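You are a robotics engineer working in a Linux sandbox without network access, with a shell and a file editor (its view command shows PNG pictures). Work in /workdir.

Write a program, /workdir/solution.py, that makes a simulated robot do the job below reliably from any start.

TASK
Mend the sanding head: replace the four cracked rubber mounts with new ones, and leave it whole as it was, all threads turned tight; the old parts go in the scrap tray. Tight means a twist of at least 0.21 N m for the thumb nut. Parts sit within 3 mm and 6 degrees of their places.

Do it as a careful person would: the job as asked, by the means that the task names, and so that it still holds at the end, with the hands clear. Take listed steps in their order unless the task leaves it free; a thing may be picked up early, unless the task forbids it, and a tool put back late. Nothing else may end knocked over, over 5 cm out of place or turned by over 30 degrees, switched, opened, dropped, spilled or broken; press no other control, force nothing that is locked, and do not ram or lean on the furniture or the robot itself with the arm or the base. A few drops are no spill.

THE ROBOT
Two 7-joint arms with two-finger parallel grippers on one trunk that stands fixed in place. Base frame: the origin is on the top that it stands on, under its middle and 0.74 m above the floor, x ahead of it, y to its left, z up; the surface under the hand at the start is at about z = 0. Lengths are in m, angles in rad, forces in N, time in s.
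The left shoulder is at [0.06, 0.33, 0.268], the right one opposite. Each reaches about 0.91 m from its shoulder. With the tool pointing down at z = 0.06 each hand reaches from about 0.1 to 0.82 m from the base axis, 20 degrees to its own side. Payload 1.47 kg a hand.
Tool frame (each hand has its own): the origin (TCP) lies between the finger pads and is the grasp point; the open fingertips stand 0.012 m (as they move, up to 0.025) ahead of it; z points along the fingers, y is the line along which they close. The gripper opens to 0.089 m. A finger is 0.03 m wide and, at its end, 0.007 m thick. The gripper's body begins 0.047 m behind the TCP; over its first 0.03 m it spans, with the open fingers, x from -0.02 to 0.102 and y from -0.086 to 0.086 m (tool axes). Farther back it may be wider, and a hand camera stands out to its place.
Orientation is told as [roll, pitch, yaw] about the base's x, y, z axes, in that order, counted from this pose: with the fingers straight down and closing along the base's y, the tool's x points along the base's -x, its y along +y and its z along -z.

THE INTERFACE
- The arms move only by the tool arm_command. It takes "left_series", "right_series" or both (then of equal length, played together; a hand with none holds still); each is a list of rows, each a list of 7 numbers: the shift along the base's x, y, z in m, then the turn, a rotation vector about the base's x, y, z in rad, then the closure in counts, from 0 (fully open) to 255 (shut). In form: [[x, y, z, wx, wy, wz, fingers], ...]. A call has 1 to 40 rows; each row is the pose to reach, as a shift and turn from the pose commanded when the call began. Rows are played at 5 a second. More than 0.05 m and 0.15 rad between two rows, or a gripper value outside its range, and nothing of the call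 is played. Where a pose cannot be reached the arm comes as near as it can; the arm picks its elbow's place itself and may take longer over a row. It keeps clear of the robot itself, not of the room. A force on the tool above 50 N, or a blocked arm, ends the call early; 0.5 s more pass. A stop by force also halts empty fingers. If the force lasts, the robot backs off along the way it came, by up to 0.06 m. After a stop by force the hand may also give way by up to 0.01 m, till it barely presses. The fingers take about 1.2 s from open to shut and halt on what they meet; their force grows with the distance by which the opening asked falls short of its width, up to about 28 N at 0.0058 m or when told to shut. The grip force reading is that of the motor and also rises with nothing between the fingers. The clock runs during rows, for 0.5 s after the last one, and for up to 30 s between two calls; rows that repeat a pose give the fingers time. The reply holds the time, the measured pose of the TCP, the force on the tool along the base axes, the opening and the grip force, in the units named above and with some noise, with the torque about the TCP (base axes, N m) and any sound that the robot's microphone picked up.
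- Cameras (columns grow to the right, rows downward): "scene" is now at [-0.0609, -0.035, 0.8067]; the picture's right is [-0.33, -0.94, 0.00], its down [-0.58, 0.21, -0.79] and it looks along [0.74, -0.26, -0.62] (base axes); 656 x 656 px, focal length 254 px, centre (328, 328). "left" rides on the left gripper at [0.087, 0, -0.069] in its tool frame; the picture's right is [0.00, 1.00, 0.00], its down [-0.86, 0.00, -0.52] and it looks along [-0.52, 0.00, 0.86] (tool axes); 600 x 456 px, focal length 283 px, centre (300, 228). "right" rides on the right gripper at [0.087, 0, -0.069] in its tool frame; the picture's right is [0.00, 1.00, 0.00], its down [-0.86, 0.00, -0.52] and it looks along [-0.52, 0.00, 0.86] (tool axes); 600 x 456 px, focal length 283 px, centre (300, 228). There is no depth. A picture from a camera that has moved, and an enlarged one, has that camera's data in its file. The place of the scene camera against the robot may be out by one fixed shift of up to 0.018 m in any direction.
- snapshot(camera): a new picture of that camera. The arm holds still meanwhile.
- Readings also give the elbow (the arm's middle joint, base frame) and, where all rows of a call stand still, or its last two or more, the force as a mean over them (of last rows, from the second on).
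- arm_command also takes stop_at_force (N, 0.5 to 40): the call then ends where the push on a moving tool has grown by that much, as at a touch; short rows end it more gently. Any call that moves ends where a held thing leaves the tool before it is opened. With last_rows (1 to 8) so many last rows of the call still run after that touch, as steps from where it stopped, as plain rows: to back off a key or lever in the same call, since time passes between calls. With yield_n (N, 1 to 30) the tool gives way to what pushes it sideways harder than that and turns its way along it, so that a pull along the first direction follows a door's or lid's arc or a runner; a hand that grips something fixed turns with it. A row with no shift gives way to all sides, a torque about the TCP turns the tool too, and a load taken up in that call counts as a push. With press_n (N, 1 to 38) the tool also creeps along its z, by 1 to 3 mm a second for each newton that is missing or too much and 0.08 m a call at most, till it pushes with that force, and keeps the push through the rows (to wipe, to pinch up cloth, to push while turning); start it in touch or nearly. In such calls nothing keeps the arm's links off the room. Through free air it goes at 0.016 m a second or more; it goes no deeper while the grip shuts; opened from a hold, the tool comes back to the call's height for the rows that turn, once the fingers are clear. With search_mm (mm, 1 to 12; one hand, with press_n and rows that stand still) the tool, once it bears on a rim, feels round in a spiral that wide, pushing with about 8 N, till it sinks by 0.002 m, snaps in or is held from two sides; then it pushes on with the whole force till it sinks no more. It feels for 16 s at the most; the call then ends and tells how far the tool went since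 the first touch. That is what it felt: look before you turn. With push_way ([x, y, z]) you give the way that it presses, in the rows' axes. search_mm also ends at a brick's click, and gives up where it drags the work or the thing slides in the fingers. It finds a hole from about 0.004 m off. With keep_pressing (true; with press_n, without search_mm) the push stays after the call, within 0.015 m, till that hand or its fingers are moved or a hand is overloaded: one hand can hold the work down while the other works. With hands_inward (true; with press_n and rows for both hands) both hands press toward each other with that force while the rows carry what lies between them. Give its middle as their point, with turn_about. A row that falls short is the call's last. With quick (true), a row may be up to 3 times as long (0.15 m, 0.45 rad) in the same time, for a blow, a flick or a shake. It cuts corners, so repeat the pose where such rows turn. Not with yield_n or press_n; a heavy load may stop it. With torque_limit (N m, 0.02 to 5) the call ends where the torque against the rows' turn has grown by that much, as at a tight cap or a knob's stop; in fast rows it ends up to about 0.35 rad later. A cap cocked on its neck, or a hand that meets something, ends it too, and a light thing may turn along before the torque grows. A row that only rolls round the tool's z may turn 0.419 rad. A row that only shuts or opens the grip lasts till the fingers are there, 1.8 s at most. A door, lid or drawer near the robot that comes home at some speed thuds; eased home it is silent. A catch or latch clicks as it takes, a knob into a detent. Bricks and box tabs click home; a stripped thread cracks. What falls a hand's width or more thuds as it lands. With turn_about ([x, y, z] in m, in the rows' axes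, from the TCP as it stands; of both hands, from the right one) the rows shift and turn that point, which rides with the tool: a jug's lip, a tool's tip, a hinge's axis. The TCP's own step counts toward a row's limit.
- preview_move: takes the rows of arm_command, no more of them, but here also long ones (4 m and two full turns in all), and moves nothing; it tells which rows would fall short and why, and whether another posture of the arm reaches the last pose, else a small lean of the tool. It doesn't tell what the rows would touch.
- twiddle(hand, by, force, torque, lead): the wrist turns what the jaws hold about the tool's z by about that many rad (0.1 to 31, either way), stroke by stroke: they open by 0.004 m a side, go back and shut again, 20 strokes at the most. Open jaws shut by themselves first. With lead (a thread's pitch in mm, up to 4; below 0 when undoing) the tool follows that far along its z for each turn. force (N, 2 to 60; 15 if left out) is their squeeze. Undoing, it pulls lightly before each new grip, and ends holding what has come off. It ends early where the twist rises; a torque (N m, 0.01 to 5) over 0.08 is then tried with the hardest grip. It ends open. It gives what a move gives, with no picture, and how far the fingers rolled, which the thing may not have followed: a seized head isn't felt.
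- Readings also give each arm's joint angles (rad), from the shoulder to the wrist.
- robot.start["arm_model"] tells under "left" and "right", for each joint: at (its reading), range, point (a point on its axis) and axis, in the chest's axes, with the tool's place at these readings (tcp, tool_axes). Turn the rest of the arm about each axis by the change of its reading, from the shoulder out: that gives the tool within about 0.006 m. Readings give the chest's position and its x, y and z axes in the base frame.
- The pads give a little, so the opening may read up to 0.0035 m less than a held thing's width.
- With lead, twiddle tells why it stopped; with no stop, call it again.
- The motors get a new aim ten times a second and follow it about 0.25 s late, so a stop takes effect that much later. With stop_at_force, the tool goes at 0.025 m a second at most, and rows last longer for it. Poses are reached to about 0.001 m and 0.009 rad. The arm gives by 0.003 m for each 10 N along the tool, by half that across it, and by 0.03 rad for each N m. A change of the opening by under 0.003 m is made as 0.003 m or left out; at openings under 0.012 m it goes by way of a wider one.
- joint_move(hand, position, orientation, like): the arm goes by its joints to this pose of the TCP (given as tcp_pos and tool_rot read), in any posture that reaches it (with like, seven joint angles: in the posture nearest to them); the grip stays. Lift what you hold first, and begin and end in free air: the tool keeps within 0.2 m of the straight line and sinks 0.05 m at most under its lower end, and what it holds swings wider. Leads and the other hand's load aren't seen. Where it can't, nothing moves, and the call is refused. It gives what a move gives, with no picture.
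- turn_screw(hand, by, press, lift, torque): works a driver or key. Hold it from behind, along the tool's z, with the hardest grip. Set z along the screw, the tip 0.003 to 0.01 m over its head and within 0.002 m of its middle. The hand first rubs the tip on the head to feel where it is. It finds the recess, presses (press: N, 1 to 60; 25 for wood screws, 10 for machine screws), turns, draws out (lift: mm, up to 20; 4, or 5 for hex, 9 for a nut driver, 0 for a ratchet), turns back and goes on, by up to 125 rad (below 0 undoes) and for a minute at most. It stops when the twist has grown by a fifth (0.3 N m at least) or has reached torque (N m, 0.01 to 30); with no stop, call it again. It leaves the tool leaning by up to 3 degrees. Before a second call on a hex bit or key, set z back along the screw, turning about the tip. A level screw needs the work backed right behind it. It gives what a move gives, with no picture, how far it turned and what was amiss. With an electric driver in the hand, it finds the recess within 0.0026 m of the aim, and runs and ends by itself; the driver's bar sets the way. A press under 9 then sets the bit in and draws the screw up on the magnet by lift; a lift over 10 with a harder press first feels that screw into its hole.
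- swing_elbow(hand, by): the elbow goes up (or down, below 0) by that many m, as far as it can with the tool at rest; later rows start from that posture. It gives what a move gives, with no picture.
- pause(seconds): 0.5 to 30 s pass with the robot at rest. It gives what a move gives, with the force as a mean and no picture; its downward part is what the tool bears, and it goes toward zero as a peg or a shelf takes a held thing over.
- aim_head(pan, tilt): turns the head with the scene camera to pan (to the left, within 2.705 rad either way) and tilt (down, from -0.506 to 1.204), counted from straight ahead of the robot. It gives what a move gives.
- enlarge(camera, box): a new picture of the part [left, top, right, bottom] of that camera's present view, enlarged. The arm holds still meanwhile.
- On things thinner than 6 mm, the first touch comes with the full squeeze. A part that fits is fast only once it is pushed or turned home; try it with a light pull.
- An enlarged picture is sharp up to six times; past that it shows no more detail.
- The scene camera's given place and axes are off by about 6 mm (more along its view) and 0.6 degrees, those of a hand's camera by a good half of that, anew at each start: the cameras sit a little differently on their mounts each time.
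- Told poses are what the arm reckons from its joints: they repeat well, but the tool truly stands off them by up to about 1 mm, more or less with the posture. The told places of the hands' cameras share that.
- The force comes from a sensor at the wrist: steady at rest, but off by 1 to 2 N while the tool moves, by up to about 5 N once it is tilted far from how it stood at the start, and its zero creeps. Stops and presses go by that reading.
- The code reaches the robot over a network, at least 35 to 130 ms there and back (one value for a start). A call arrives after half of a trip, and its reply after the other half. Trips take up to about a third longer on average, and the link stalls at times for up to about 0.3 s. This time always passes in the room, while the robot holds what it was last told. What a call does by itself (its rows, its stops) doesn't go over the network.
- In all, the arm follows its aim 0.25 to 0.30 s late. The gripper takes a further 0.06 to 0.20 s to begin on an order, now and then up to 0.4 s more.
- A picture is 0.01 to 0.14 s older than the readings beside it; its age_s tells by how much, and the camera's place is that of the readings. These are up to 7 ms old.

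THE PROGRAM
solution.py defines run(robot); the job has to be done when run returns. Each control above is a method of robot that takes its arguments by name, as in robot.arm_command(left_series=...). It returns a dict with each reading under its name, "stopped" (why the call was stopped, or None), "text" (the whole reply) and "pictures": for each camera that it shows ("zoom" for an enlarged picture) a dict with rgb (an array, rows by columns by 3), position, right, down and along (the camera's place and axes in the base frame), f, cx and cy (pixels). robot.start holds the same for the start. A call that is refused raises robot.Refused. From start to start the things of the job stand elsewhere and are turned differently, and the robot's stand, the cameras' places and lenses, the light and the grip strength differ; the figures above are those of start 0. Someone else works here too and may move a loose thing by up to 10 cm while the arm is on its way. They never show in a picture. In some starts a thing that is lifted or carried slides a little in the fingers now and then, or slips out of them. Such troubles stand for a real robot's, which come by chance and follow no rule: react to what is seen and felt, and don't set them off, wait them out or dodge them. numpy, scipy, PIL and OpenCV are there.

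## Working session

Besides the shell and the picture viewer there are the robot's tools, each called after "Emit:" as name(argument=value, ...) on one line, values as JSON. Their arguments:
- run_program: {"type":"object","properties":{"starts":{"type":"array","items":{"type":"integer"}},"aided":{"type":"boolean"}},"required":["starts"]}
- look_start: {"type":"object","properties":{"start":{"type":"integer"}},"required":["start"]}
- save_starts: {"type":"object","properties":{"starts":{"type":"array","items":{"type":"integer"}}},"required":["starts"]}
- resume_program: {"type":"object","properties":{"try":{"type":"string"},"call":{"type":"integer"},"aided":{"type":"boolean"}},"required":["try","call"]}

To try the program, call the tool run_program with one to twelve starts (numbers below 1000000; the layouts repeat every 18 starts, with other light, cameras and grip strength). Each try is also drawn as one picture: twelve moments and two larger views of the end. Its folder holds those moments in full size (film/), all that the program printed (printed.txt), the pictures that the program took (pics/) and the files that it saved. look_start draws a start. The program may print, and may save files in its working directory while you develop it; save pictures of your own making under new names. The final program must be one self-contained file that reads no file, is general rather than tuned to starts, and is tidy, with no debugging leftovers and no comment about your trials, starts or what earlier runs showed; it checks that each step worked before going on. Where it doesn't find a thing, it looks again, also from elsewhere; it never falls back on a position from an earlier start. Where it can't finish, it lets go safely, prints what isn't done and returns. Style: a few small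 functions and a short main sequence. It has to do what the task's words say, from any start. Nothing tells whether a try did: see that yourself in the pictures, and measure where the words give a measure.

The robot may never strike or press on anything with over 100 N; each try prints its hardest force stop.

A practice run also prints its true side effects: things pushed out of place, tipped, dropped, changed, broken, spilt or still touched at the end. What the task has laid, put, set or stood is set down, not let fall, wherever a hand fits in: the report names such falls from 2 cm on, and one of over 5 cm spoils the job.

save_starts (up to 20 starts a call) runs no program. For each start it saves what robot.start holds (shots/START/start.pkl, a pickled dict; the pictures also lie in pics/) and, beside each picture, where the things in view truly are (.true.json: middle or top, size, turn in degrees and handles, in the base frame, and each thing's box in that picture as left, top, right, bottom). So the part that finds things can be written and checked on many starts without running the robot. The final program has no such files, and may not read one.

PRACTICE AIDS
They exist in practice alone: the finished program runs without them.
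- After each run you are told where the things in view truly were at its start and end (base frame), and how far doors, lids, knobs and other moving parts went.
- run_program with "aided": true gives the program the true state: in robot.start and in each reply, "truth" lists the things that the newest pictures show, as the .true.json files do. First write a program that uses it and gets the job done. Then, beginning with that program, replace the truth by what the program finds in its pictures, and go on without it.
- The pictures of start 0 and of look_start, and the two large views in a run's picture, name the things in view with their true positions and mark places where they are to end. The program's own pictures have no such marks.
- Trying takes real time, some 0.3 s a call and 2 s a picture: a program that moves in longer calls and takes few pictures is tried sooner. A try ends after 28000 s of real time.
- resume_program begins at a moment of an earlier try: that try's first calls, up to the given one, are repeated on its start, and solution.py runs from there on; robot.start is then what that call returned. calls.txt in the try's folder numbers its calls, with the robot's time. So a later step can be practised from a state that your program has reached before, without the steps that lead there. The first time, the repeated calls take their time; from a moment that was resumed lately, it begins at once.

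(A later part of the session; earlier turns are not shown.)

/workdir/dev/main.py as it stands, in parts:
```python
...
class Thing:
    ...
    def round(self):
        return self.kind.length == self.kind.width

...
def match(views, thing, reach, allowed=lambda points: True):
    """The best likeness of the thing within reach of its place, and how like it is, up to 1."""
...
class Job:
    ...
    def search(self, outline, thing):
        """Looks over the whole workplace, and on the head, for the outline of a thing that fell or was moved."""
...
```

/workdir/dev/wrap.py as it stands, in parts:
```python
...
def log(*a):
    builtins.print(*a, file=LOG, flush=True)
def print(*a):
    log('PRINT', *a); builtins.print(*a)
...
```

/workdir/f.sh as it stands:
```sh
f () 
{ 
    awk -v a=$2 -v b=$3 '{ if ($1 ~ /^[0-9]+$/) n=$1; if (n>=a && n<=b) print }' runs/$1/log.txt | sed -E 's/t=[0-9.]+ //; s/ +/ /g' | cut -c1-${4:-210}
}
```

View /tmp/m.png

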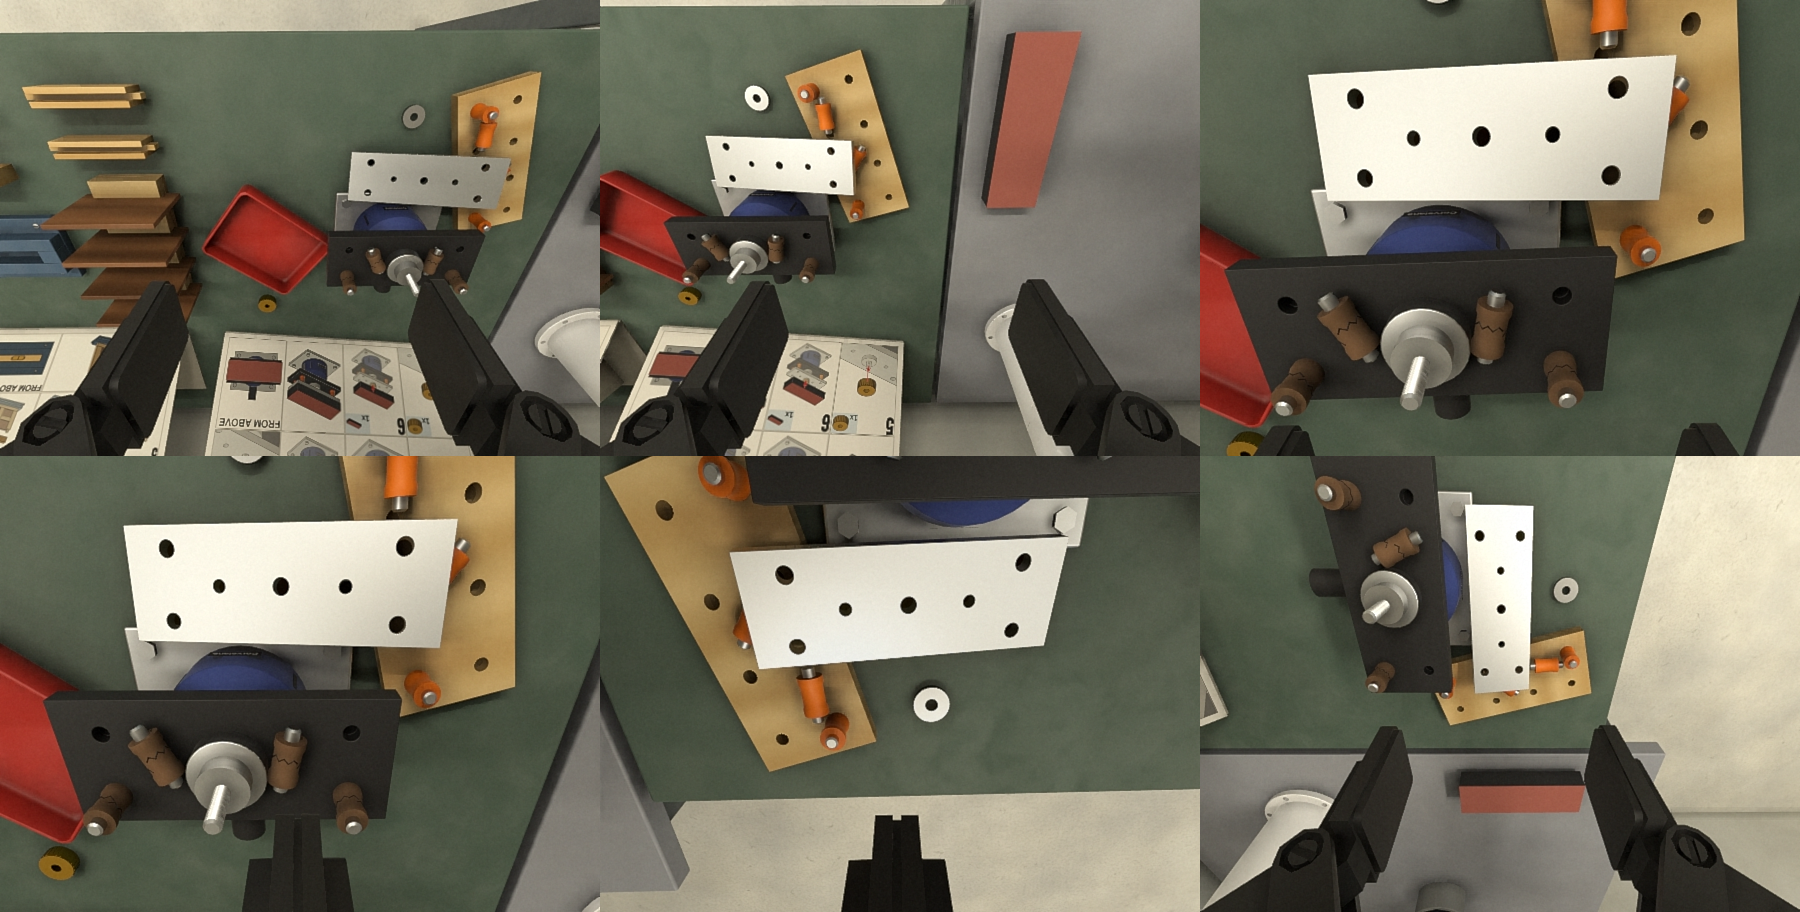

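```bash
cd /workdir; python3 - <<'P'
import re,glob,numpy as np
n=0
for d in sorted(glob.glob('runs/0*/log.txt')):
    r=int(d[5:8])
    if r in(22,23,24): continue
    n+=1
    prev=None; step=''
    for l in open(d):
        if l.startswith(('pick','insert','set_down')): step=l.strip()
        m=re.match(r'  (\d+) (\w+) t=(\S+) p=\[(.*?)\] r=\[(.*?)\].* w=(\S+)',l)
        if not m: continue
        p=np.array(m.group(4).split(),float); y=float(m.group(5).split()[2]); t=float(m.group(3))
        if 'left the tool' in l: print(d[5:-8],m.group(1),step,'from z %.3f'%prev[0][2],'d',(p-prev[0]).round(3),'dyaw %.2f'%(y-prev[1]),'dt %.1f'%(t-prev[2]),re.search(r'row \d+',l).group(0) if 'row' in l else '','w',m.group(6))
        prev=p,y,t
print(n)
P
source f.sh; f 036_start63 135 152 200
```

```text
017_start21 50 set_down pad from z 0.190 d [-0.141 -0.224  0.   ] dyaw 4.98 dt 2.9 row 11 w 0.0004
017_start33 49 set_down pad from z 0.191 d [-0.211 -0.376 -0.   ] dyaw 4.71 dt 3.4 row 13 w 0.0451
021_start21 56 set_down pad from z 0.191 d [-0.002 -0.003  0.   ] dyaw 0.00 dt 0.7 row 1 w 0.0168
021_start31 107 set_down plate from z 0.190 d [ 0.    -0.001 -0.111] dyaw -0.00 dt 1.4 row 4 w 0.0195
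025_start62 79 set_down nut from z 0.068 d [ 0.    -0.001 -0.012] dyaw 0.00 dt 1.2 row 5 w 0.0
036_start56 135 pick plate from z 0.139 d [0.    0.    0.051] dyaw 0.00 dt 1.4 row 2 w 0.0437
036_start63 107 set_down nut from z 0.190 d [ 0.     0.001 -0.092] dyaw 0.00 dt 1.2 row 4 w 0.0
87
 135 enlarge
spot nut score 0.81 share 1.00 err [-0.6 -0.3] yaw 0.0 tilt 0 moved 3.4
FOUND nut [0.5864 0.2937 0.012 ] err [-0.6 -0.3] yaw 0.0 tilt 0
 136 arm_com p=[0.5396 0.2482 0.1897] r=[ 0. 0.002 -2.355] F=[-0.2 -0.3 -0.3] w=0.0888 q=[-1.67 -0.83 1.52 1.98 0.86 1.34 0.35] 
 137 arm_com p=[0.5396 0.2483 0.1896] r=[ 0. 0.002 -2.355] F=[-0.3 -0.3 -0.4] w=0.0 q=[-1.67 -0.83 1.52 1.98 0.86 1.34 0.35] 
 138 arm_com p=[0.5871 0.2941 0.1907] r=[-0.002 0.002 2.351] F=[-0.2 -0.3 -0.3] w=0.0 q=[-2.01 -0.57 1.87 1.84 0.59 1.18 -1.13] 
 139 arm_com p=[0.5865 0.294 0.0867] r=[0. 0. 2.351] F=[ 0. -0.2 -0.5] w=0.0 q=[-2.12 -0.71 2.05 1.94 0.76 0.99 -1.23] 
 T thumb nut [0.585, 0.293, 0.006] y9.0 t0
 140 arm_com p=[0.5863 0.293 0.0249] r=[0. 0. 2.351] F=[-0.2 -0.4 -0.3] w=0.0 q=[-2.19 -0.81 2.16 1.95 0.88 0.89 -1.29] {'stop_at_force': 4} 
 T thumb nut [0.54, 0.268, 0.006] y9.0 t0
 141 arm_com p=[0.5864 0.2935 0.1897] r=[-0.002 0.002 2.349] F=[-0.1 -0.6 -0.5] w=0.0 q=[-2. -0.58 1.85 1.84 0.61 1.19 -1.14] 
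 142 swing_e p=[0.5867 0.294 0.19 ] r=[-0.002 0.002 2.351] F=[-0.1 -0.4 -0.4] w=0.0 q=[-1.95 -0.75 1.71 1.82 0.78 1.29 -1.24] {'by': -0.03} 
 143 arm_com p=[0.5376 0.3419 0.1903] r=[ 0.005 -0.003 2.358] F=[ 0. -0.5 -0.6] w=0.0 q=[-1.82 -0.69 1.55 2.02 0.74 1.25 -1.35] 
 144 pause p=[0.5377 0.3418 0.1903] r=[ 0.005 -0.003 2.358] F=[ 0. -0.4 -0.5] w=0.0 q=[-1.83 -0.7 1.55 2.02 0.74 1.25 -1.35] 
 145 enlarge
NOSPOT nut score 0.00 share 0.00 err [46.4 25.7] yaw 0.0 tilt 0 moved 0.0
park nut [-0.025 -0.175] 90 r 0.53
FETCH nut [ 0.5864 0.2937 -0. ]
 146 arm_com p=[0.5865 0.2931 0.2298] r=[ 0.005 -0.007 2.358] F=[ 0. -0.3 -0.5] w=0.0 q=[-1.95 -0.72 1.67 1.74 0.72 1.39 -1.2 ] 
 147 arm_com p=[0.5863 0.2931 0.2296] r=[ 0.005 -0.005 2.358] F=[-0.2 -0.4 -0.5] w=0.0444 q=[-1.95 -0.72 1.67 1.74 0.73 1.39 -1.2 ] 
 148 arm_com p=[0.5861 0.2939 0.1634] r=[ 0.007 -0.005 2.358] F=[-0.1 -0.3 -0.4] w=0.0444 q=[-1.97 -0.78 1.75 1.85 0.82 1.26 -1.26] {'stop_at_force': 6} 
 149 arm_com p=[0.5861 0.2934 0.0975] r=[-0.002 -0.004 2.358] F=[-0.1 -0.4 -0.3] w=0.0444 q=[-2.01 -0.85 1.87 1.92 0.92 1.13 -1.31] {'stop_at_force': 6} 
 150 arm_com p=[0.5862 0.2935 0.0325] r=[-0.002 -0.004 2.358] F=[-0.1 -0.5 -0.3] w=0.0444 q=[-2.08 -0.94 2. 1.93 1.03 1.02 -1.36] {'stop_at_force': 6} 
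 151 arm_com p=[0.5865 0.2935 0.0265] r=[-0.002 0.005 2.358] F=[ 0. -0.6 -0.5] w=0.0444 q=[-2.09 -0.94 2.01 1.93 1.05 1.01 -1.37] {'stop_at_force': 6} 
 152 arm_com p=[0.5864 0.2936 0.0265] r=[-0.002 0.005 2.358] F=[ 0. -0.5 -0.4] w=0.0 q=[-2.09 -0.94 2.01 1.93 1.05 1.01 -1.37] 
RAISE Lost the nut is not in the fingers in fetch
```

```bash
cd /workdir; source f.sh; f 036_start57 422 440 230; f 036_start68 66 73 200; grep -n "search_mm" runs/036_start68/log.txt | cut -c1-60,200-420; grep -h "twiddle" runs/036_start{61,63,64}/log.txt | grep "'by': 3" | sed -E "s/.* p=(\[[^]]*\]).*q=(\[[^]]*\]).*\} /\1 \2 /" | head -32 | cut -c1-170
```

```text
 422 swing_e p=[0.7146 0.4609 0.19 ] r=[ 0. 0. -2.368] F=[ 0.3 0.1 -0.3] w=0.0 q=[-2.78 -1.31 1.47 0.97 1.41 1.8 0.13] {'by': -0.03} 
 423 arm_com p=[0.7541 0.4199 0.1895] r=[-0.005 0.002 -0.804] F=[ 0.3 0.1 -0.3] w=0.0 q=[-3.07 -1.31 1.56 0.39 1.48 1.82 2.01] 
 424 pause p=[0.7541 0.42 0.1893] r=[-0.005 0. -0.803] F=[ 0.2 0.3 -0.2] w=0.0 q=[-3.07 -1.31 1.56 0.39 1.48 1.82 2.01] 
 425 enlarge
spot plate score 0.90 share 0.67 err [ 0.1 -1.3] yaw 0.1 tilt 0 moved 0.3
pick plate
 426 arm_com p=[0.7529 0.4195 0.1993] r=[ 0.002 0. -0.804] F=[ 0.3 0.2 -0.3] w=0.0 q=[-3.05 -1.29 1.57 0.42 1.46 1.83 2. ] ['left hand out of reach, approached as far as the arm can: row 1 (row 1: joint 1 at its end (1 is at the s
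 427 joint_m p=[0.7528 0.419 0.1998] r=[ 0.002 -0.002 -0.803] F=[0.1 0.4 0. ] w=0.0 q=[-0.13 1.03 0.02 0.55 -0.01 1.56 2.22] 
 428 joint_m p=[0.7526 0.4194 0.1995] r=[ 0. -0.002 -0.803] F=[ 0.2 0.4 -0.2] w=0.0 q=[-0.13 1.03 0.02 0.55 -0.01 1.56 2.21] 
 429 arm_com p=[0.6098 0.3291 0.2304] r=[ 0.002 -0.003 -0.803] F=[0.1 0.2 0. ] w=0.0 q=[-0.03 0.26 0.03 1.7 -0.01 1.17 2.35] 
 430 joint_m p=[0.61 0.3297 0.2295] r=[ 0.003 0.002 -0.807] F=[ 0.4 0.1 -0.1] w=0.0 q=[-2.12 -0.71 1.77 1.66 0.71 1.38 1.88] 
 431 arm_com p=[0.6822 0.3752 0.2102] r=[-0.004 -0.002 -0.801] F=[0.6 0.5 0.3] w=0.0 q=[-2.52 -0.88 1.96 1.29 0.81 1.47 1.86] 
 432 swing_e p=[0.6821 0.3747 0.2103] r=[-0.002 -0.003 -0.803] F=[ 0.4 0.4 -0.1] w=0.0 q=[-2.47 -1.02 1.75 1.27 1. 1.58 1.79] {'by': -0.03} 
 433 arm_com p=[0.7539 0.4209 0.1901] r=[ 0. 0.002 -0.798] F=[0.4 0.5 0.4] w=0.0 q=[-3.05 -1.23 1.94 0.45 1.09 1.73 2.01] 
 434 pause p=[0.7544 0.4203 0.1899] r=[-0.002 0. -0.802] F=[ 0.3 -0.2 -0.3] w=0.0 q=[-3.05 -1.23 1.95 0.45 1.09 1.73 2.01] 
 435 enlarge
spot plate score 0.89 share 0.48 err [-0.3 -1.4] yaw 0.0 tilt 0 moved 0.4
 436 arm_com p=[0.7533 0.4201 0.1998] r=[ 0.002 0. -0.799] F=[ 0.2 0.6 -0.1] w=0.0 q=[-3.08 -1.22 1.96 0.4 1.09 1.75 2.03] ['left hand out of reach, approached as far as the arm can: row 1 (row 1: joint 1 at its end (1 is at the s
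 437 joint_m p=[0.7528 0.4197 0.1988] r=[ 0.002 0. -0.801] F=[ 0.2 -0.2 -0.9] w=0.0 q=[-0.14 1.04 0.04 0.54 -0.04 1.56 2.22] 
 438 joint_m p=[0.7528 0.4202 0.1985] r=[ 0.002 -0.002 -0.8 ] F=[ 0.3 0. -0.3] w=0.0 q=[-0.09 1.03 -0.13 0.55 0.11 1.56 2.18] 
 439 arm_com p=[0.6097 0.3298 0.2304] r=[ 0.002 0.004 -0.799] F=[0.4 0.1 0.1] w=0.0 q=[ 0.13 0.27 -0.14 1.7 0.04 1.18 2.32] 
 440 joint_m p=[0.6103 0.3299 0.2293] r=[-0.004 0.003 -0.8 ] F=[-0.1 0. -0.1] w=0.0 q=[-2.13 -0.72 1.76 1.65 0.71 1.39 1.88] 
 66 arm_com p=[0.4851 0.4353 0.1897] r=[-0.002 0.004 -2.353] F=[ 0.3 -0.1 -1. ] w=0.0579 q=[-1.85 -0.72 1.38 2.17 0.75 1.23 -0.03] 
 T sanding p [0.485, 0.435, 0.175] y45.0 t0
set_down pad
 67 arm_com p=[0.4422 0.3379 0.1901] r=[-0.003 -0.002 -2.88 ] F=[ 0.1 -0.2 -1.2] w=0.0579 q=[-1.38 -0.76 1.17 2.36 0.73 1.24 -0.36] 
 T sanding p [0.442, 0.338, 0.171] y15.0 t0
 68 arm_com p=[0.4007 0.2419 0.1902] r=[0. 0.004 2.878] F=[ 0.8 -0.1 -0.9] w=0.0579 q=[-1. -0.84 1.08 2.45 0.76 1.28 -0.65] 
 T sanding p [0.4, 0.242, 0.171] y-15.0 t0
 69 arm_com p=[0.3579 0.1449 0.1895] r=[-0.002 0.002 2.358] F=[ 0.1 -0.1 -0.9] w=0.0579 q=[-0.72 -0.88 1.08 2.46 0.78 1.3 -0.88] 
 T sanding p [0.357, 0.145, 0.17] y-45.0 t0
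 70 arm_com p=[0.3582 0.1454 0.0719] r=[-0.002 0.002 2.362] F=[ 0.3 -0.3 -1.2] w=0.0579 q=[-0.88 -0.77 1.48 2.58 1.01 0.96 -0.96] 
 T sanding p [0.358, 0.145, 0.053] y-45.0 t0
 71 arm_com p=[0.3585 0.1457 0.0364] r=[-0.002 0. 2.362] F=[-0.1 -0.3 0.1] w=0.0579 q=[-0.99 -0.74 1.65 2.59 1.1 0.85 -1. ] {'stop_at_force': 4} ["stopped in row 14 (left hand): the force on the tool 
 T sanding p [0.358, 0.146, 0.017] y-45.0 t0
 72 arm_com p=[0.3585 0.1458 0.0364] r=[-0.002 0. 2.362] F=[ 0. 0. -0.1] w=0.0579 q=[-0.99 -0.74 1.65 2.59 1.1 0.85 -1. ] {'stop_at_force': 4} ["stopped in row 2 (left hand): the force on the tool cha
release pad dz 4.4
 73 arm_com p=[0.3585 0.1458 0.0364] r=[-0.002 0.002 2.362] F=[ 0.1 -0.1 -0.5] w=0.0845 q=[-0.99 -0.74 1.65 2.59 1.1 0.85 -1. ] 
360:  266 arm_com t=566.7 p=[0.515  0.4916 0.1091] r=[-0.019nt since the first touch: [-0.001, -0.0011, 0.0001]', 'stopped in row 2 (left hand): it sank and bears again, or is held from two sides; the commanded pose is now the measured one']
410:  299 arm_com t=615.9 p=[0.4274 0.4034 0.1088] r=[-0.014nt since the first touch: [-0.0013, -0.0008, 0.0001]', 'stopped in row 2 (left hand): it sank and bears again, or is held from two sides; the commanded pose is now the measured one']
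460:  331 arm_com t=668.2 p=[0.5405 0.4658 0.1096] r=[-0.021since the first touch: [-0.0014, -0.0011, 0.0001]', 'stopped in row 2 (left hand): it sank and bears again, or is held from two sides; the commanded pose is now the measured one']
512:  367 arm_com t=720.3 p=[0.4543 0.3784 0.1089] r=[0.003 since the first touch: [-0.0002, -0.0004, -0.005]', 'stopped in row 2 (left hand): it sank and bears again, or is held from two sides; the commanded pose is now the measured one']
556:  396 arm_com t=767.2 p=[0.485  0.435  0.1267] r=[ 0.002nt since the first touch: [-0.0006, -0.0002, -0.0053]', 'stopped in row 2 (left hand): it sank and bears again, or is held from two sides; the commanded pose is now the measured one']
[0.4843 0.4354 0.1536] [-1.67 -0.09  1.41  2.28  0.11  0.87 -0.81] ['fingers rolled: 3.002', 'strokes: 2']
[0.4845 0.4351 0.1481] [-1.41 -0.    1.17  2.29  0.    0.86 -1.37] ['fingers rolled: 3.002', 'strokes: 2']
[0.4847 0.4344 0.1476] [-1.14  0.    0.9   2.29 -0.    0.86 -1.42] ['fingers rolled: 3.002', 'strokes: 2']
[0.4843 0.4355 0.1479] [-0.9  -0.    0.66  2.29  0.    0.85 -1.44] ['fingers rolled: 3.002', 'strokes: 2']
[0.4844 0.4351 0.1476] [-0.72 -0.    0.48  2.29 -0.    0.86 -1.42] ['fingers rolled: 3.002', 'strokes: 2']
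[0.4846 0.4348 0.1488] [-0.58 -0.    0.34  2.29  0.    0.86 -1.41] ['fingers rolled: 3.002', 'strokes: 2']
[0.4844 0.4352 0.1479] [-0.48  0.    0.24  2.29  0.    0.86 -1.43] ['fingers rolled: 3.002', 'strokes: 2']
[0.484  0.4356 0.1483] [-0.39 -0.    0.15  2.29 -0.    0.85 -1.43] ['fingers rolled: 3.002', 'strokes: 2']
[0.4843 0.4352 0.1478] [-0.33 -0.    0.08  2.3  -0.    0.85 -1.43] ['fingers rolled: 3.002', 'strokes: 2']
[0.4845 0.435  0.1468] [-0.28  0.    0.04  2.29  0.    0.85 -1.43] ['fingers rolled: 3.002', 'strokes: 2']
[0.4848 0.4346 0.149 ] [-0.25 -0.    0.01  2.29 -0.    0.86 -1.42] ['fingers rolled: 3.002', 'strokes: 2']
[0.4845 0.4352 0.1474] [-0.22 -0.   -0.02  2.29  0.    0.85 -1.43] ['fingers rolled: 3.002', 'strokes: 2']
[0.4845 0.4356 0.1477] [-0.2  -0.   -0.05  2.29  0.    0.85  0.17] ['fingers rolled: 2.077', 'strokes: 4', 'stopped: the twist at the wrist rose to the torque asked for']
[0.4835 0.4348 0.1547] [-1.66 -0.07  1.4   2.28  0.09  0.89 -0.74] ['fingers rolled: 3.002', 'strokes: 3']
[0.4842 0.4347 0.1478] [-1.44 -0.01  1.2   2.29  0.01  0.85 -1.4 ] ['fingers rolled: 3.002', 'strokes: 2']
[0.484  0.4354 0.1477] [-1.14 -0.    0.89  2.29  0.    0.86 -1.42] ['fingers rolled: 3.002', 'strokes: 2']
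[0.484  0.4352 0.1488] [-0.89 -0.    0.65  2.29  0.    0.86 -1.44] ['fingers rolled: 3.002', 'strokes: 2']
[0.4843 0.435  0.1479] [-0.71 -0.    0.47  2.29  0.01  0.86 -1.43] ['fingers rolled: 3.002', 'strokes: 2']
[0.4841 0.4355 0.1476] [-0.57 -0.    0.33  2.29  0.    0.85 -1.43] ['fingers rolled: 3.002', 'strokes: 2']
[0.4837 0.4358 0.1494] [-0.46 -0.    0.22  2.29  0.    0.86 -1.44] ['fingers rolled: 3.002', 'strokes: 2']
[0.4842 0.435  0.1474] [-0.38 -0.    0.14  2.29 -0.    0.86 -1.43] ['fingers rolled: 3.002', 'strokes: 2']
[0.484  0.4351 0.1476] [-0.32 -0.    0.08  2.29  0.    0.85 -1.44] ['fingers rolled: 3.002', 'strokes: 2']
[0.4838 0.4356 0.1488] [-0.27 -0.    0.03  2.29  0.    0.86 -1.43] ['fingers rolled: 3.002', 'strokes: 2']
[0.484  0.435  0.1484] [-0.23 -0.   -0.01  2.29  0.    0.86 -1.43] ['fingers rolled: 3.002', 'strokes: 2']
[0.4841 0.435  0.1473] [-0.21  0.   -0.04  2.29  0.    0.86 -1.43] ['fingers rolled: 3.002', 'strokes: 2']
[0.4844 0.4352 0.148 ] [-0.19 -0.   -0.06  2.29  0.    0.86  0.28] ['fingers rolled: 1.85', 'strokes: 3', 'stopped: the twist at the wrist rose to the torque asked for']
[0.4844 0.4348 0.1538] [-1.38 -0.03  1.13  2.28  0.04  0.87 -1.1 ] ['fingers rolled: 3.002', 'strokes: 2']
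[0.4846 0.4347 0.1476] [-1.1   0.    0.86  2.28 -0.01  0.86 -1.41] ['fingers rolled: 3.002', 'strokes: 2']
[0.4846 0.4344 0.148 ] [-0.88 -0.    0.64  2.29 -0.    0.86 -1.41] ['fingers rolled: 3.002', 'strokes: 2']
[0.4841 0.4351 0.1478] [-0.7  -0.    0.46  2.29  0.    0.85 -1.43] ['fingers rolled: 3.002', 'strokes: 2']
[0.4843 0.435  0.1477] [-0.56  0.    0.32  2.28 -0.    0.86 -1.44] ['fingers rolled: 3.002', 'strokes: 2']
[0.4843 0.4346 0.148 ] [-0.46 -0.    0.22  2.29 -0.    0.86 -1.41] ['fingers rolled: 3.002', 'strokes: 2']
```

```bash
cd /workdir; ls; wc -l dev/main.py; sed -n 1,330p dev/main.py
```

```text
build.sh
cal0.py
colstat.py
dev
dr.py
drop.sh
e1.py
e2.py
e3.py
e4.py
e5.py
e6.py
elb.py
ev.py
f.sh
fk.py
lib0.py
mont.py
ortho.py
pics
post.py
runs
shots
show.sh
slides.py
solution.py
start0
923 dev/main.py
"""Replaces the four rubber mounts of a sanding head, working with one arm and its hand camera.

Places on the bench are told in the frame of the head: u along the pad and away from the robot, v to its left.
The yaw of a hand is the direction in which its camera looks; the fingers close across it.
"""
from collections import namedtuple
from contextlib import suppress

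import cv2
import numpy as np
from scipy.optimize import least_squares
from scipy.spatial.transform import Rotation

# Ranges of hue in degrees, of saturation, and of brightness as a share of the green bench's (3 where overexposed)
COLOURS = dict(
    red=(-12, 6.2, 0.35, 1, 0.25, 9), salmon=(5.2, 15, 0.3, 0.56, 0.7, 9), rubber=(14, 29.5, 0.28, 1, 0.3, 9),
    orange=(14, 52, 0.58, 1, 3, 9), wood=(29.5, 52, 0.25, 0.58, 0.6, 9), straw=(29.5, 110, 0.2, 0.58, 3, 9),
    brass=(35, 64, 0.58, 1, 0.4, 9), green=(90, 165, 0.07, 0.3, 0.35, 2.5), slate=(175, 290, 0, 0.2, 0.65, 9),
    neutral=(-60, 300, 0, 0.024, 0.9, 9), warm=(-60, 185, 0, 0.07, 0.9, 9), glare=(-60, 300, 0, 0.24, 1.95, 9),
    pale=(-60, 300, 0, 0.2, 0.9, 9), black=(-60, 300, 0, 0.06, 0, 0.72), shade=(-60, 85, 0, 0.16, 0, 0.45))
STEEL, RUBBER = 'neutral warm glare', 'rubber orange'
BENCH_GREEN, TOP_GREY = np.array([0.878, 1, 0.896]), np.array([0.987, 1, 1.033])

# grip: height of the tool point over the top face; seat: height of that face in the whole head
Kind = namedtuple('Kind', 'name colour length width height grip seat')
PAD = Kind('pad', 'salmon', 0.174, 0.058, 0.034, -0.002, 0.141)
NUT = Kind('nut', 'brass', 0.028, 0.028, 0.012, 0.0145, 0.132)
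WASHER = Kind('washer', STEEL, 0.024, 0.024, 0.006, 0.0203, 0.120)
PLATE = Kind('plate', STEEL, 0.170, 0.058, 0.010, 0.0125, 0.114)
OLD = Kind('old mount', RUBBER, 0.016, 0.016, 0.030, 0.009, 0.104)
NEW = Kind('new mount', RUBBER, 0.016, 0.016, 0.030, 0.005, 0.104)
LYING = Kind('lying mount', RUBBER, 0.024, 0.016, 0.016, 0.011, None)
STUD_END = Kind('stud', 'pale', 0.008, 0.008, 0.006, 0, None)
TRAY = Kind('tray', 'red', 0.140, 0.110, 0.030, 0, None)
BLOCK = Kind('block', 'wood straw', 0.176, 0.080, 0.016, 0, None)
FINGER = Kind('finger', None, 0.030, 0.055, 0.065, 0, None)
# What to look for when a part may lie any way up
OUTLINES = dict.fromkeys((OLD, NEW, LYING), OLD._replace(name='mount')) | {PAD: PAD._replace(colour='salmon black shade')}
MOUNT_HOLES = [(0.062, 0.018), (-0.062, 0.018), (0.062, -0.018), (-0.062, -0.018)]
SCRAP_SPOTS = [(0.03, 0.02), (0.03, -0.02), (-0.03, 0.02), (-0.03, -0.02)]
CARRIER_TOP, SPINDLE_TOP, STUD, TRAY_FLOOR, PAD_BODY = 0.080, 0.131, 0.006, 0.004, 0.027
THREAD_PITCH, THREAD_LENGTH, NUT_TWIST = 1.25, 0.0075, 0.3

BENCH_VIEWS = [(0.12, -0.12, 0.5), (-0.16, -0.1, 0.5), (-0.18, -0.04, 1)]  # u, v, yaw in half turns
TRAVEL_Z, HIGH_Z, FINGERTIP, WIDE_OPEN, LEG = 0.19, 0.23, 0.025, 0.089, 0.15
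UP, FLAT = np.array([0, 0, 1.0]), np.array([1.0, 1.0, 0])


class Unfinished(Exception):
    pass


class Lost(Unfinished):
    pass


def turned(points, yaw):
    cos, sin = np.cos(yaw), np.sin(yaw)
    return np.asarray(points) @ [[cos, sin, 0], [-sin, cos, 0], [0, 0, 1]]


def wrapped(angle, period=2 * np.pi):
    return (angle + period / 2) % period - period / 2


def apart(a, b):
    return np.linalg.norm((a - b)[..., :2], axis=-1)


def lattice(half_x, half_y, step):
    xs, ys = (np.linspace(-half, half, 2 * int(round(half / step)) + 1) for half in (half_x, half_y))
    return np.stack(np.meshgrid(xs, ys, [0.0], indexing='ij'), -1)[:, :, 0]


class Thing:
    """A part or a place for one, told by the middle of its top face."""

    def __init__(self, kind, top, yaw=0.0, loose=True):
        self.kind, self.top, self.yaw, self.loose = kind, np.array(top, float), yaw, loose
        self.lost = False

    @property
    def round(self):
        return self.kind.length == self.kind.width

    def point(self, local):
        return self.top + turned(local, self.yaw)

    def local(self, points):
        return turned(points - self.top, -self.yaw)

    def covers(self, points, margin=0.0):
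        return (abs(self.local(points)[..., :2]) < np.array([self.kind.length, self.kind.width]) / 2 + margin).all(-1)

    def move_to(self, place):
        self.top, self.yaw, self.loose = place.top.copy(), place.yaw, place.loose


# ---------------------------------------------------------------- seeing

def smoothed(picture):
    return cv2.GaussianBlur(picture['rgb'].astype('f4'), (0, 0), 1.0) + 4


def white_balance(picture):
    """The gains that give the bench its true green: it is a large area, a little less red than the greys. Or None."""
    rgb = smoothed(picture)[::7, ::7]
    rgb = rgb[(rgb.min(-1) > 25) & (rgb.max(-1) < 255)]
    tints = np.log(rgb[:, ::2] / rgb[:, 1:2])
    offsets = tints - tints[::10, None]
    alike, greys = (abs(offsets) < 0.04).all(-1), (abs(offsets - [0.13, 0.08]) < [0.035, 0.09]).all(-1)
    best = (alike.sum(1) * greys.sum(1)).argmax()
    if min(alike[best].mean(), greys[best].mean()) < 0.03:
        return None
    bench = rgb[alike[best]]
    return BENCH_GREEN / np.median(bench / bench[:, 1:2], 0) / np.median(bench[:, 1])


def camera_frame(picture):
    return np.array([picture[key] for key in ('position', 'right', 'down', 'along')])


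class View:
    """A picture as hue, saturation and brightness, with the place and axes of its camera."""

    def __init__(self, picture, gains, frame, fix=np.zeros(6)):
        self.f, self.centre, self.frame = picture['f'], np.array([picture['cx'], picture['cy']]) - 0.5, frame
        self.rgb = (smoothed(picture) * gains).astype('f4')
        self.hsv = cv2.cvtColor(self.rgb, cv2.COLOR_RGB2HSV)
        self.hsv[..., 0] = (self.hsv[..., 0] + 60) % 360 - 60
        self.hsv[smoothed(picture).max(-1) > 250, 2] = 3
        self.visible = np.ones(self.hsv.shape[:2], 'u1')
        self.correct(fix)

    def correct(self, fix):
        self.origin = self.frame[0] + fix[:3] @ self.frame[1:]
        self.axes = Rotation.from_rotvec(fix[3:]).as_matrix() @ self.frame[1:]

    def pixel(self, points):
        rays = (points - self.origin) @ self.axes.T
        return rays[..., :2] / np.maximum(rays[..., 2:], 1e-3) * self.f + self.centre

    def place(self, pixels, z):
        rays = np.c_[(pixels - self.centre) / self.f, np.ones(len(pixels))] @ self.axes
        return self.origin + rays * (z - self.origin[2]) / rays[:, 2:]

    def sample(self, image, points):
        return cv2.remap(image.astype('f4'), self.pixel(points).astype('f4'), None, cv2.INTER_LINEAR)

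    def shows(self, colour, points):
        masks = [cv2.inRange(self.hsv, COLOURS[name][::2], COLOURS[name][1::2]) for name in colour.split()]
        return self.sample(np.any(masks, 0) * self.visible, points)

    def hide(self, thing):
        outline = thing.point(rim(thing)[0] + 0.005 * rim(thing)[1])
        pixels = self.pixel(np.vstack([outline, outline - thing.kind.height * UP]))
        cv2.fillConvexPoly(self.visible, cv2.convexHull(np.clip(pixels, -5000, 5000).astype('i4')), 0)


def rim(thing):
    """Points on the edge of the top face and their outward normals, in the thing's own frame."""
    half = np.array([thing.kind.length, thing.kind.width, 0]) / 2
    if thing.round:
        normals = np.array([turned([1, 0, 0], angle) for angle in np.radians(np.arange(0, 360, 7.5))])
        return normals * half, normals
    normals = np.repeat([[1, 0, 0], [0, 1, 0], [-1, 0, 0], [0, -1, 0]], 24, 0)
    return (normals + turned(normals, np.pi / 2) * np.tile(np.linspace(-0.85, 0.85, 24), 4)[:, None]) * half, normals


def stencil(kind, yaw, step):
    border = kind.width / 6
    half = step * np.ceil((np.hypot(kind.length, kind.width) / 2 + border) / step)
    x, y, _ = np.moveaxis(abs(turned(lattice(half, half, step), -yaw)), -1, 0)
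    beyond = np.hypot(x, y) - kind.width / 2 if kind.length == kind.width else \
        np.maximum(x - kind.length / 2, y - kind.width / 2)
    inside, around = beyond < 0, (beyond >= 0) & (beyond < border)
    return (inside / inside.sum() - around / around.sum()).astype('f4')


def match(views, thing, reach, allowed=lambda points: True):
    """The best likeness of the thing within reach of its place, and how like it is, up to 1."""
    kind, step = thing.kind, thing.kind.width / 14
    points = thing.top + lattice(reach + kind.length * 0.7, reach + kind.length * 0.7, step)
    mask = np.max([view.shows(kind.colour, points) for view in views], 0)
    near = (apart(points, thing.top) <= reach) & allowed(points)
    yaws = thing.yaw + np.radians([0] if thing.round else np.arange(-90, 90, 5))
    scores = np.array([cv2.filter2D(mask, -1, stencil(kind, yaw, step)) * near for yaw in yaws])
    turn, i, j = np.unravel_index(scores.argmax(), scores.shape)
    return Thing(kind, points[i, j], yaws[turn]), scores.max()


def edges(view, thing, reach):
    points, normals = rim(thing)
    lines = thing.point(points[:, None] + normals[:, None] * np.linspace(-reach, reach, 31)[:, None])
    inside = view.shows(thing.kind.colour, lines)
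    seen = view.sample(view.visible, lines).min(1) > 0.99
    good = seen & (inside[:, :4].mean(1) > 0.9) & (inside[:, -4:].mean(1) < 0.1)
    offsets = (inside.sum(1, keepdims=True) - 15.5) / 15 * reach
    return view.pixel(thing.point(points + normals * offsets))[good], points[good], normals[good]


def fit(views, thing, reaches, fix=None):
    """Moves the thing onto its edges in the views, and with fix the camera too. Tells the share that agrees."""
    def misfit(x):
        trial = Thing(thing.kind, [x[0], x[1], thing.top[2]], x[2])
        for view in views if fix is not None else []:
            view.correct(x[4:])
        gaps = [((trial.local(view.place(pixels, trial.top[2])) - points) * normals).sum(1) - x[3]
                for view, (pixels, points, normals) in zip(views, found)]
        return np.concatenate(gaps + [x[3:4], 0.05 * (x[:3] - [*thing.top[:2], thing.yaw]) * [1, 1, 0.1]])

    x = np.r_[thing.top[:2], thing.yaw, 0, [] if fix is None else fix]
    for reach in reaches:
        found = [edges(view, thing, reach) for view in views]
        x = least_squares(misfit, x, loss='soft_l1', f_scale=2e-4, max_nfev=100).x
        thing.top[:2], thing.yaw = x[:2], x[2]
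    if fix is not None:
        fix[:] = x[4:]
    return (abs(misfit(x)[:-4]) < 7e-4).sum() / len(views) / len(rim(thing)[0])


def measure(view, thing):
    """The thing as a close view shows it, its likeness, and the share of its edges that agree.
    A standing mount is told by the bright end of its stud, with rubber all round it."""
    def in_rubber(points):
        return np.mean([view.shows(RUBBER, points + step - STUD * UP) for step in 0.8 * rim(thing)[0][::4]], 0) > 0.5

    reach = 0.015 + thing.kind.width / 2
    if thing.kind in (OLD, NEW):
        found, score = match([view], Thing(STUD_END, thing.top + 0.7 * STUD * UP, thing.yaw), reach, in_rubber)
    else:
        found, score = match([view], thing, reach)
    share = fit([view], found, (0.002 + found.kind.width / 10, 0.0025, 0.0015))
    return Thing(thing.kind, [*found.top[:2], thing.top[2]], found.yaw), score, share


# ---------------------------------------------------------------- moving

class Hand:
    def __init__(self, robot, side):
        self.robot, self.side, self.mirror = robot, side, 1 if side == 'left' else -1
        self.shoulder = np.array([0.06, 0.33 * self.mirror, 0])
        self.opening, self.tilt, self.held, self.narrowest = WIDE_OPEN, (0, 0), None, 0.0
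        self.gains, self.fix = None, np.zeros(6)
        self.by_wall = side == 'left'
        self.note(robot.start)
        self.lens = robot.start['pictures'][side]
        frame = camera_frame(self.lens)
        frame[0] -= self.position
        self.camera = Rotation.from_euler('xyz', self.angles).inv().apply(frame)

    def read(self, name):
        return np.array(self.reply[f'{self.side}_{name}'])

    def note(self, reply, trust=1.0):
        """Keeps track of the commanded pose, drawn toward the measured one, and of the thing in the fingers."""
        self.reply = reply
        position, angles = self.read('tcp_pos'), self.read('tool_rot')
        if trust < 1 and not reply['stopped'] and np.linalg.norm(position - self.position) < 0.004:
            self.position = self.position + trust * (position - self.position)
            self.angles = self.angles + trust * wrapped(angles - self.angles)
        else:
            expected = self.bearing(position) + np.pi + self.mirror * self.read('joint angles')[6]
            angles[2] = expected + wrapped(angles[2] - expected)
            self.position, self.angles = position, angles
        if self.held and ('left the tool' in reply['text']
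                          or not self.narrowest < self.read('width') / self.held.kind.width < 1.15):
            lost, self.held = self.held, None
            raise Lost(f'the {lost.kind.name} is not in the fingers')
        return reply['text']

    def bearing(self, position):
        return np.arctan2(*(position - self.shoulder)[1::-1])

    def wrist_turn(self, position, yaw):
        return wrapped(yaw - self.bearing(position) - np.pi)

    def unwound(self, position, yaw):
        return self.bearing(position) + np.pi + self.wrist_turn(position, yaw)

    def play(self, rows, trust=0.3, **options):
        series = [[*map(float, row), max(0.0, 255 * (1 - self.opening / WIDE_OPEN))] for row in rows]
        return self.note(self.robot.arm_command(**{self.side + '_series': series}, **options), trust)

    def go(self, position, yaw=None, step=0.035, **options):
        """A straight move with the fingers down, or at the set roll and pitch. False if something stopped it."""
        position = np.array(position, float)
        yaw = self.angles[2] if yaw is None else self.unwound(position, yaw)
        for _ in range(4):
            shift, turn = position - self.position, [*self.tilt, yaw] - self.angles
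            count = int(max(1, np.ceil(np.linalg.norm(shift) / step), np.ceil(np.linalg.norm(turn) / 0.14)))
            shares = np.arange(1, min(count, 22) + 1)[:, None] / count
            turns = Rotation.from_euler('xyz', self.angles + shares * turn) * Rotation.from_euler('xyz', self.angles).inv()
            self.position, self.angles = self.position + shares[-1] * shift, self.angles + shares[-1] * turn
            self.play(np.c_[shares * shift, turns.as_rotvec()], **options)
            if shares[-1] == 1 or self.reply['stopped']:
                break
        return not self.reply['stopped']

    def level(self, z, **options):
        return self.go([*self.position[:2], z], **options)

    def feel(self, position, force=4):
        """A slow move that ends at a touch; as the force is noisy, a touch has to be felt twice. True if it touched."""
        return not any(self.go(position, step=0.003, stop_at_force=force) for _ in range(2))

    def travel(self, position, yaw):
        """Up, across and down. The arm by the wall goes in short legs and minds its elbow between them."""
        if self.position[2] < TRAVEL_Z - 0.005:
            self.level(TRAVEL_Z)
        if any(self.tilt):
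            self.tilt = 0, 0
            self.go(self.position)
        over = np.array([*position[:2], max(TRAVEL_Z, position[2])])
        for _ in range(12 if apart(over, self.shoulder) > (0.23 if self.by_wall else 0.18) else 0):
            self.mind_elbow(over)
            start, turn = self.position, self.unwound(over, yaw) - self.angles[2]
            share = 1 / max(1, np.ceil(apart(over, start) / LEG), np.ceil(abs(turn) / 1.7)) if self.by_wall else 1
            if not self.go(start + share * (over - start), self.angles[2] + share * turn):
                self.go(start)
                break
            if share == 1:
                if (position[2] >= TRAVEL_Z or self.go(position)) and apart(self.position, position) < 0.01:
                    return
                break
        raise Unfinished('the arm is blocked or out of reach')

    def lean(self):
        return -self.mirror * turned(self.read('elbow') - self.shoulder, -self.bearing(self.position))[1]
```

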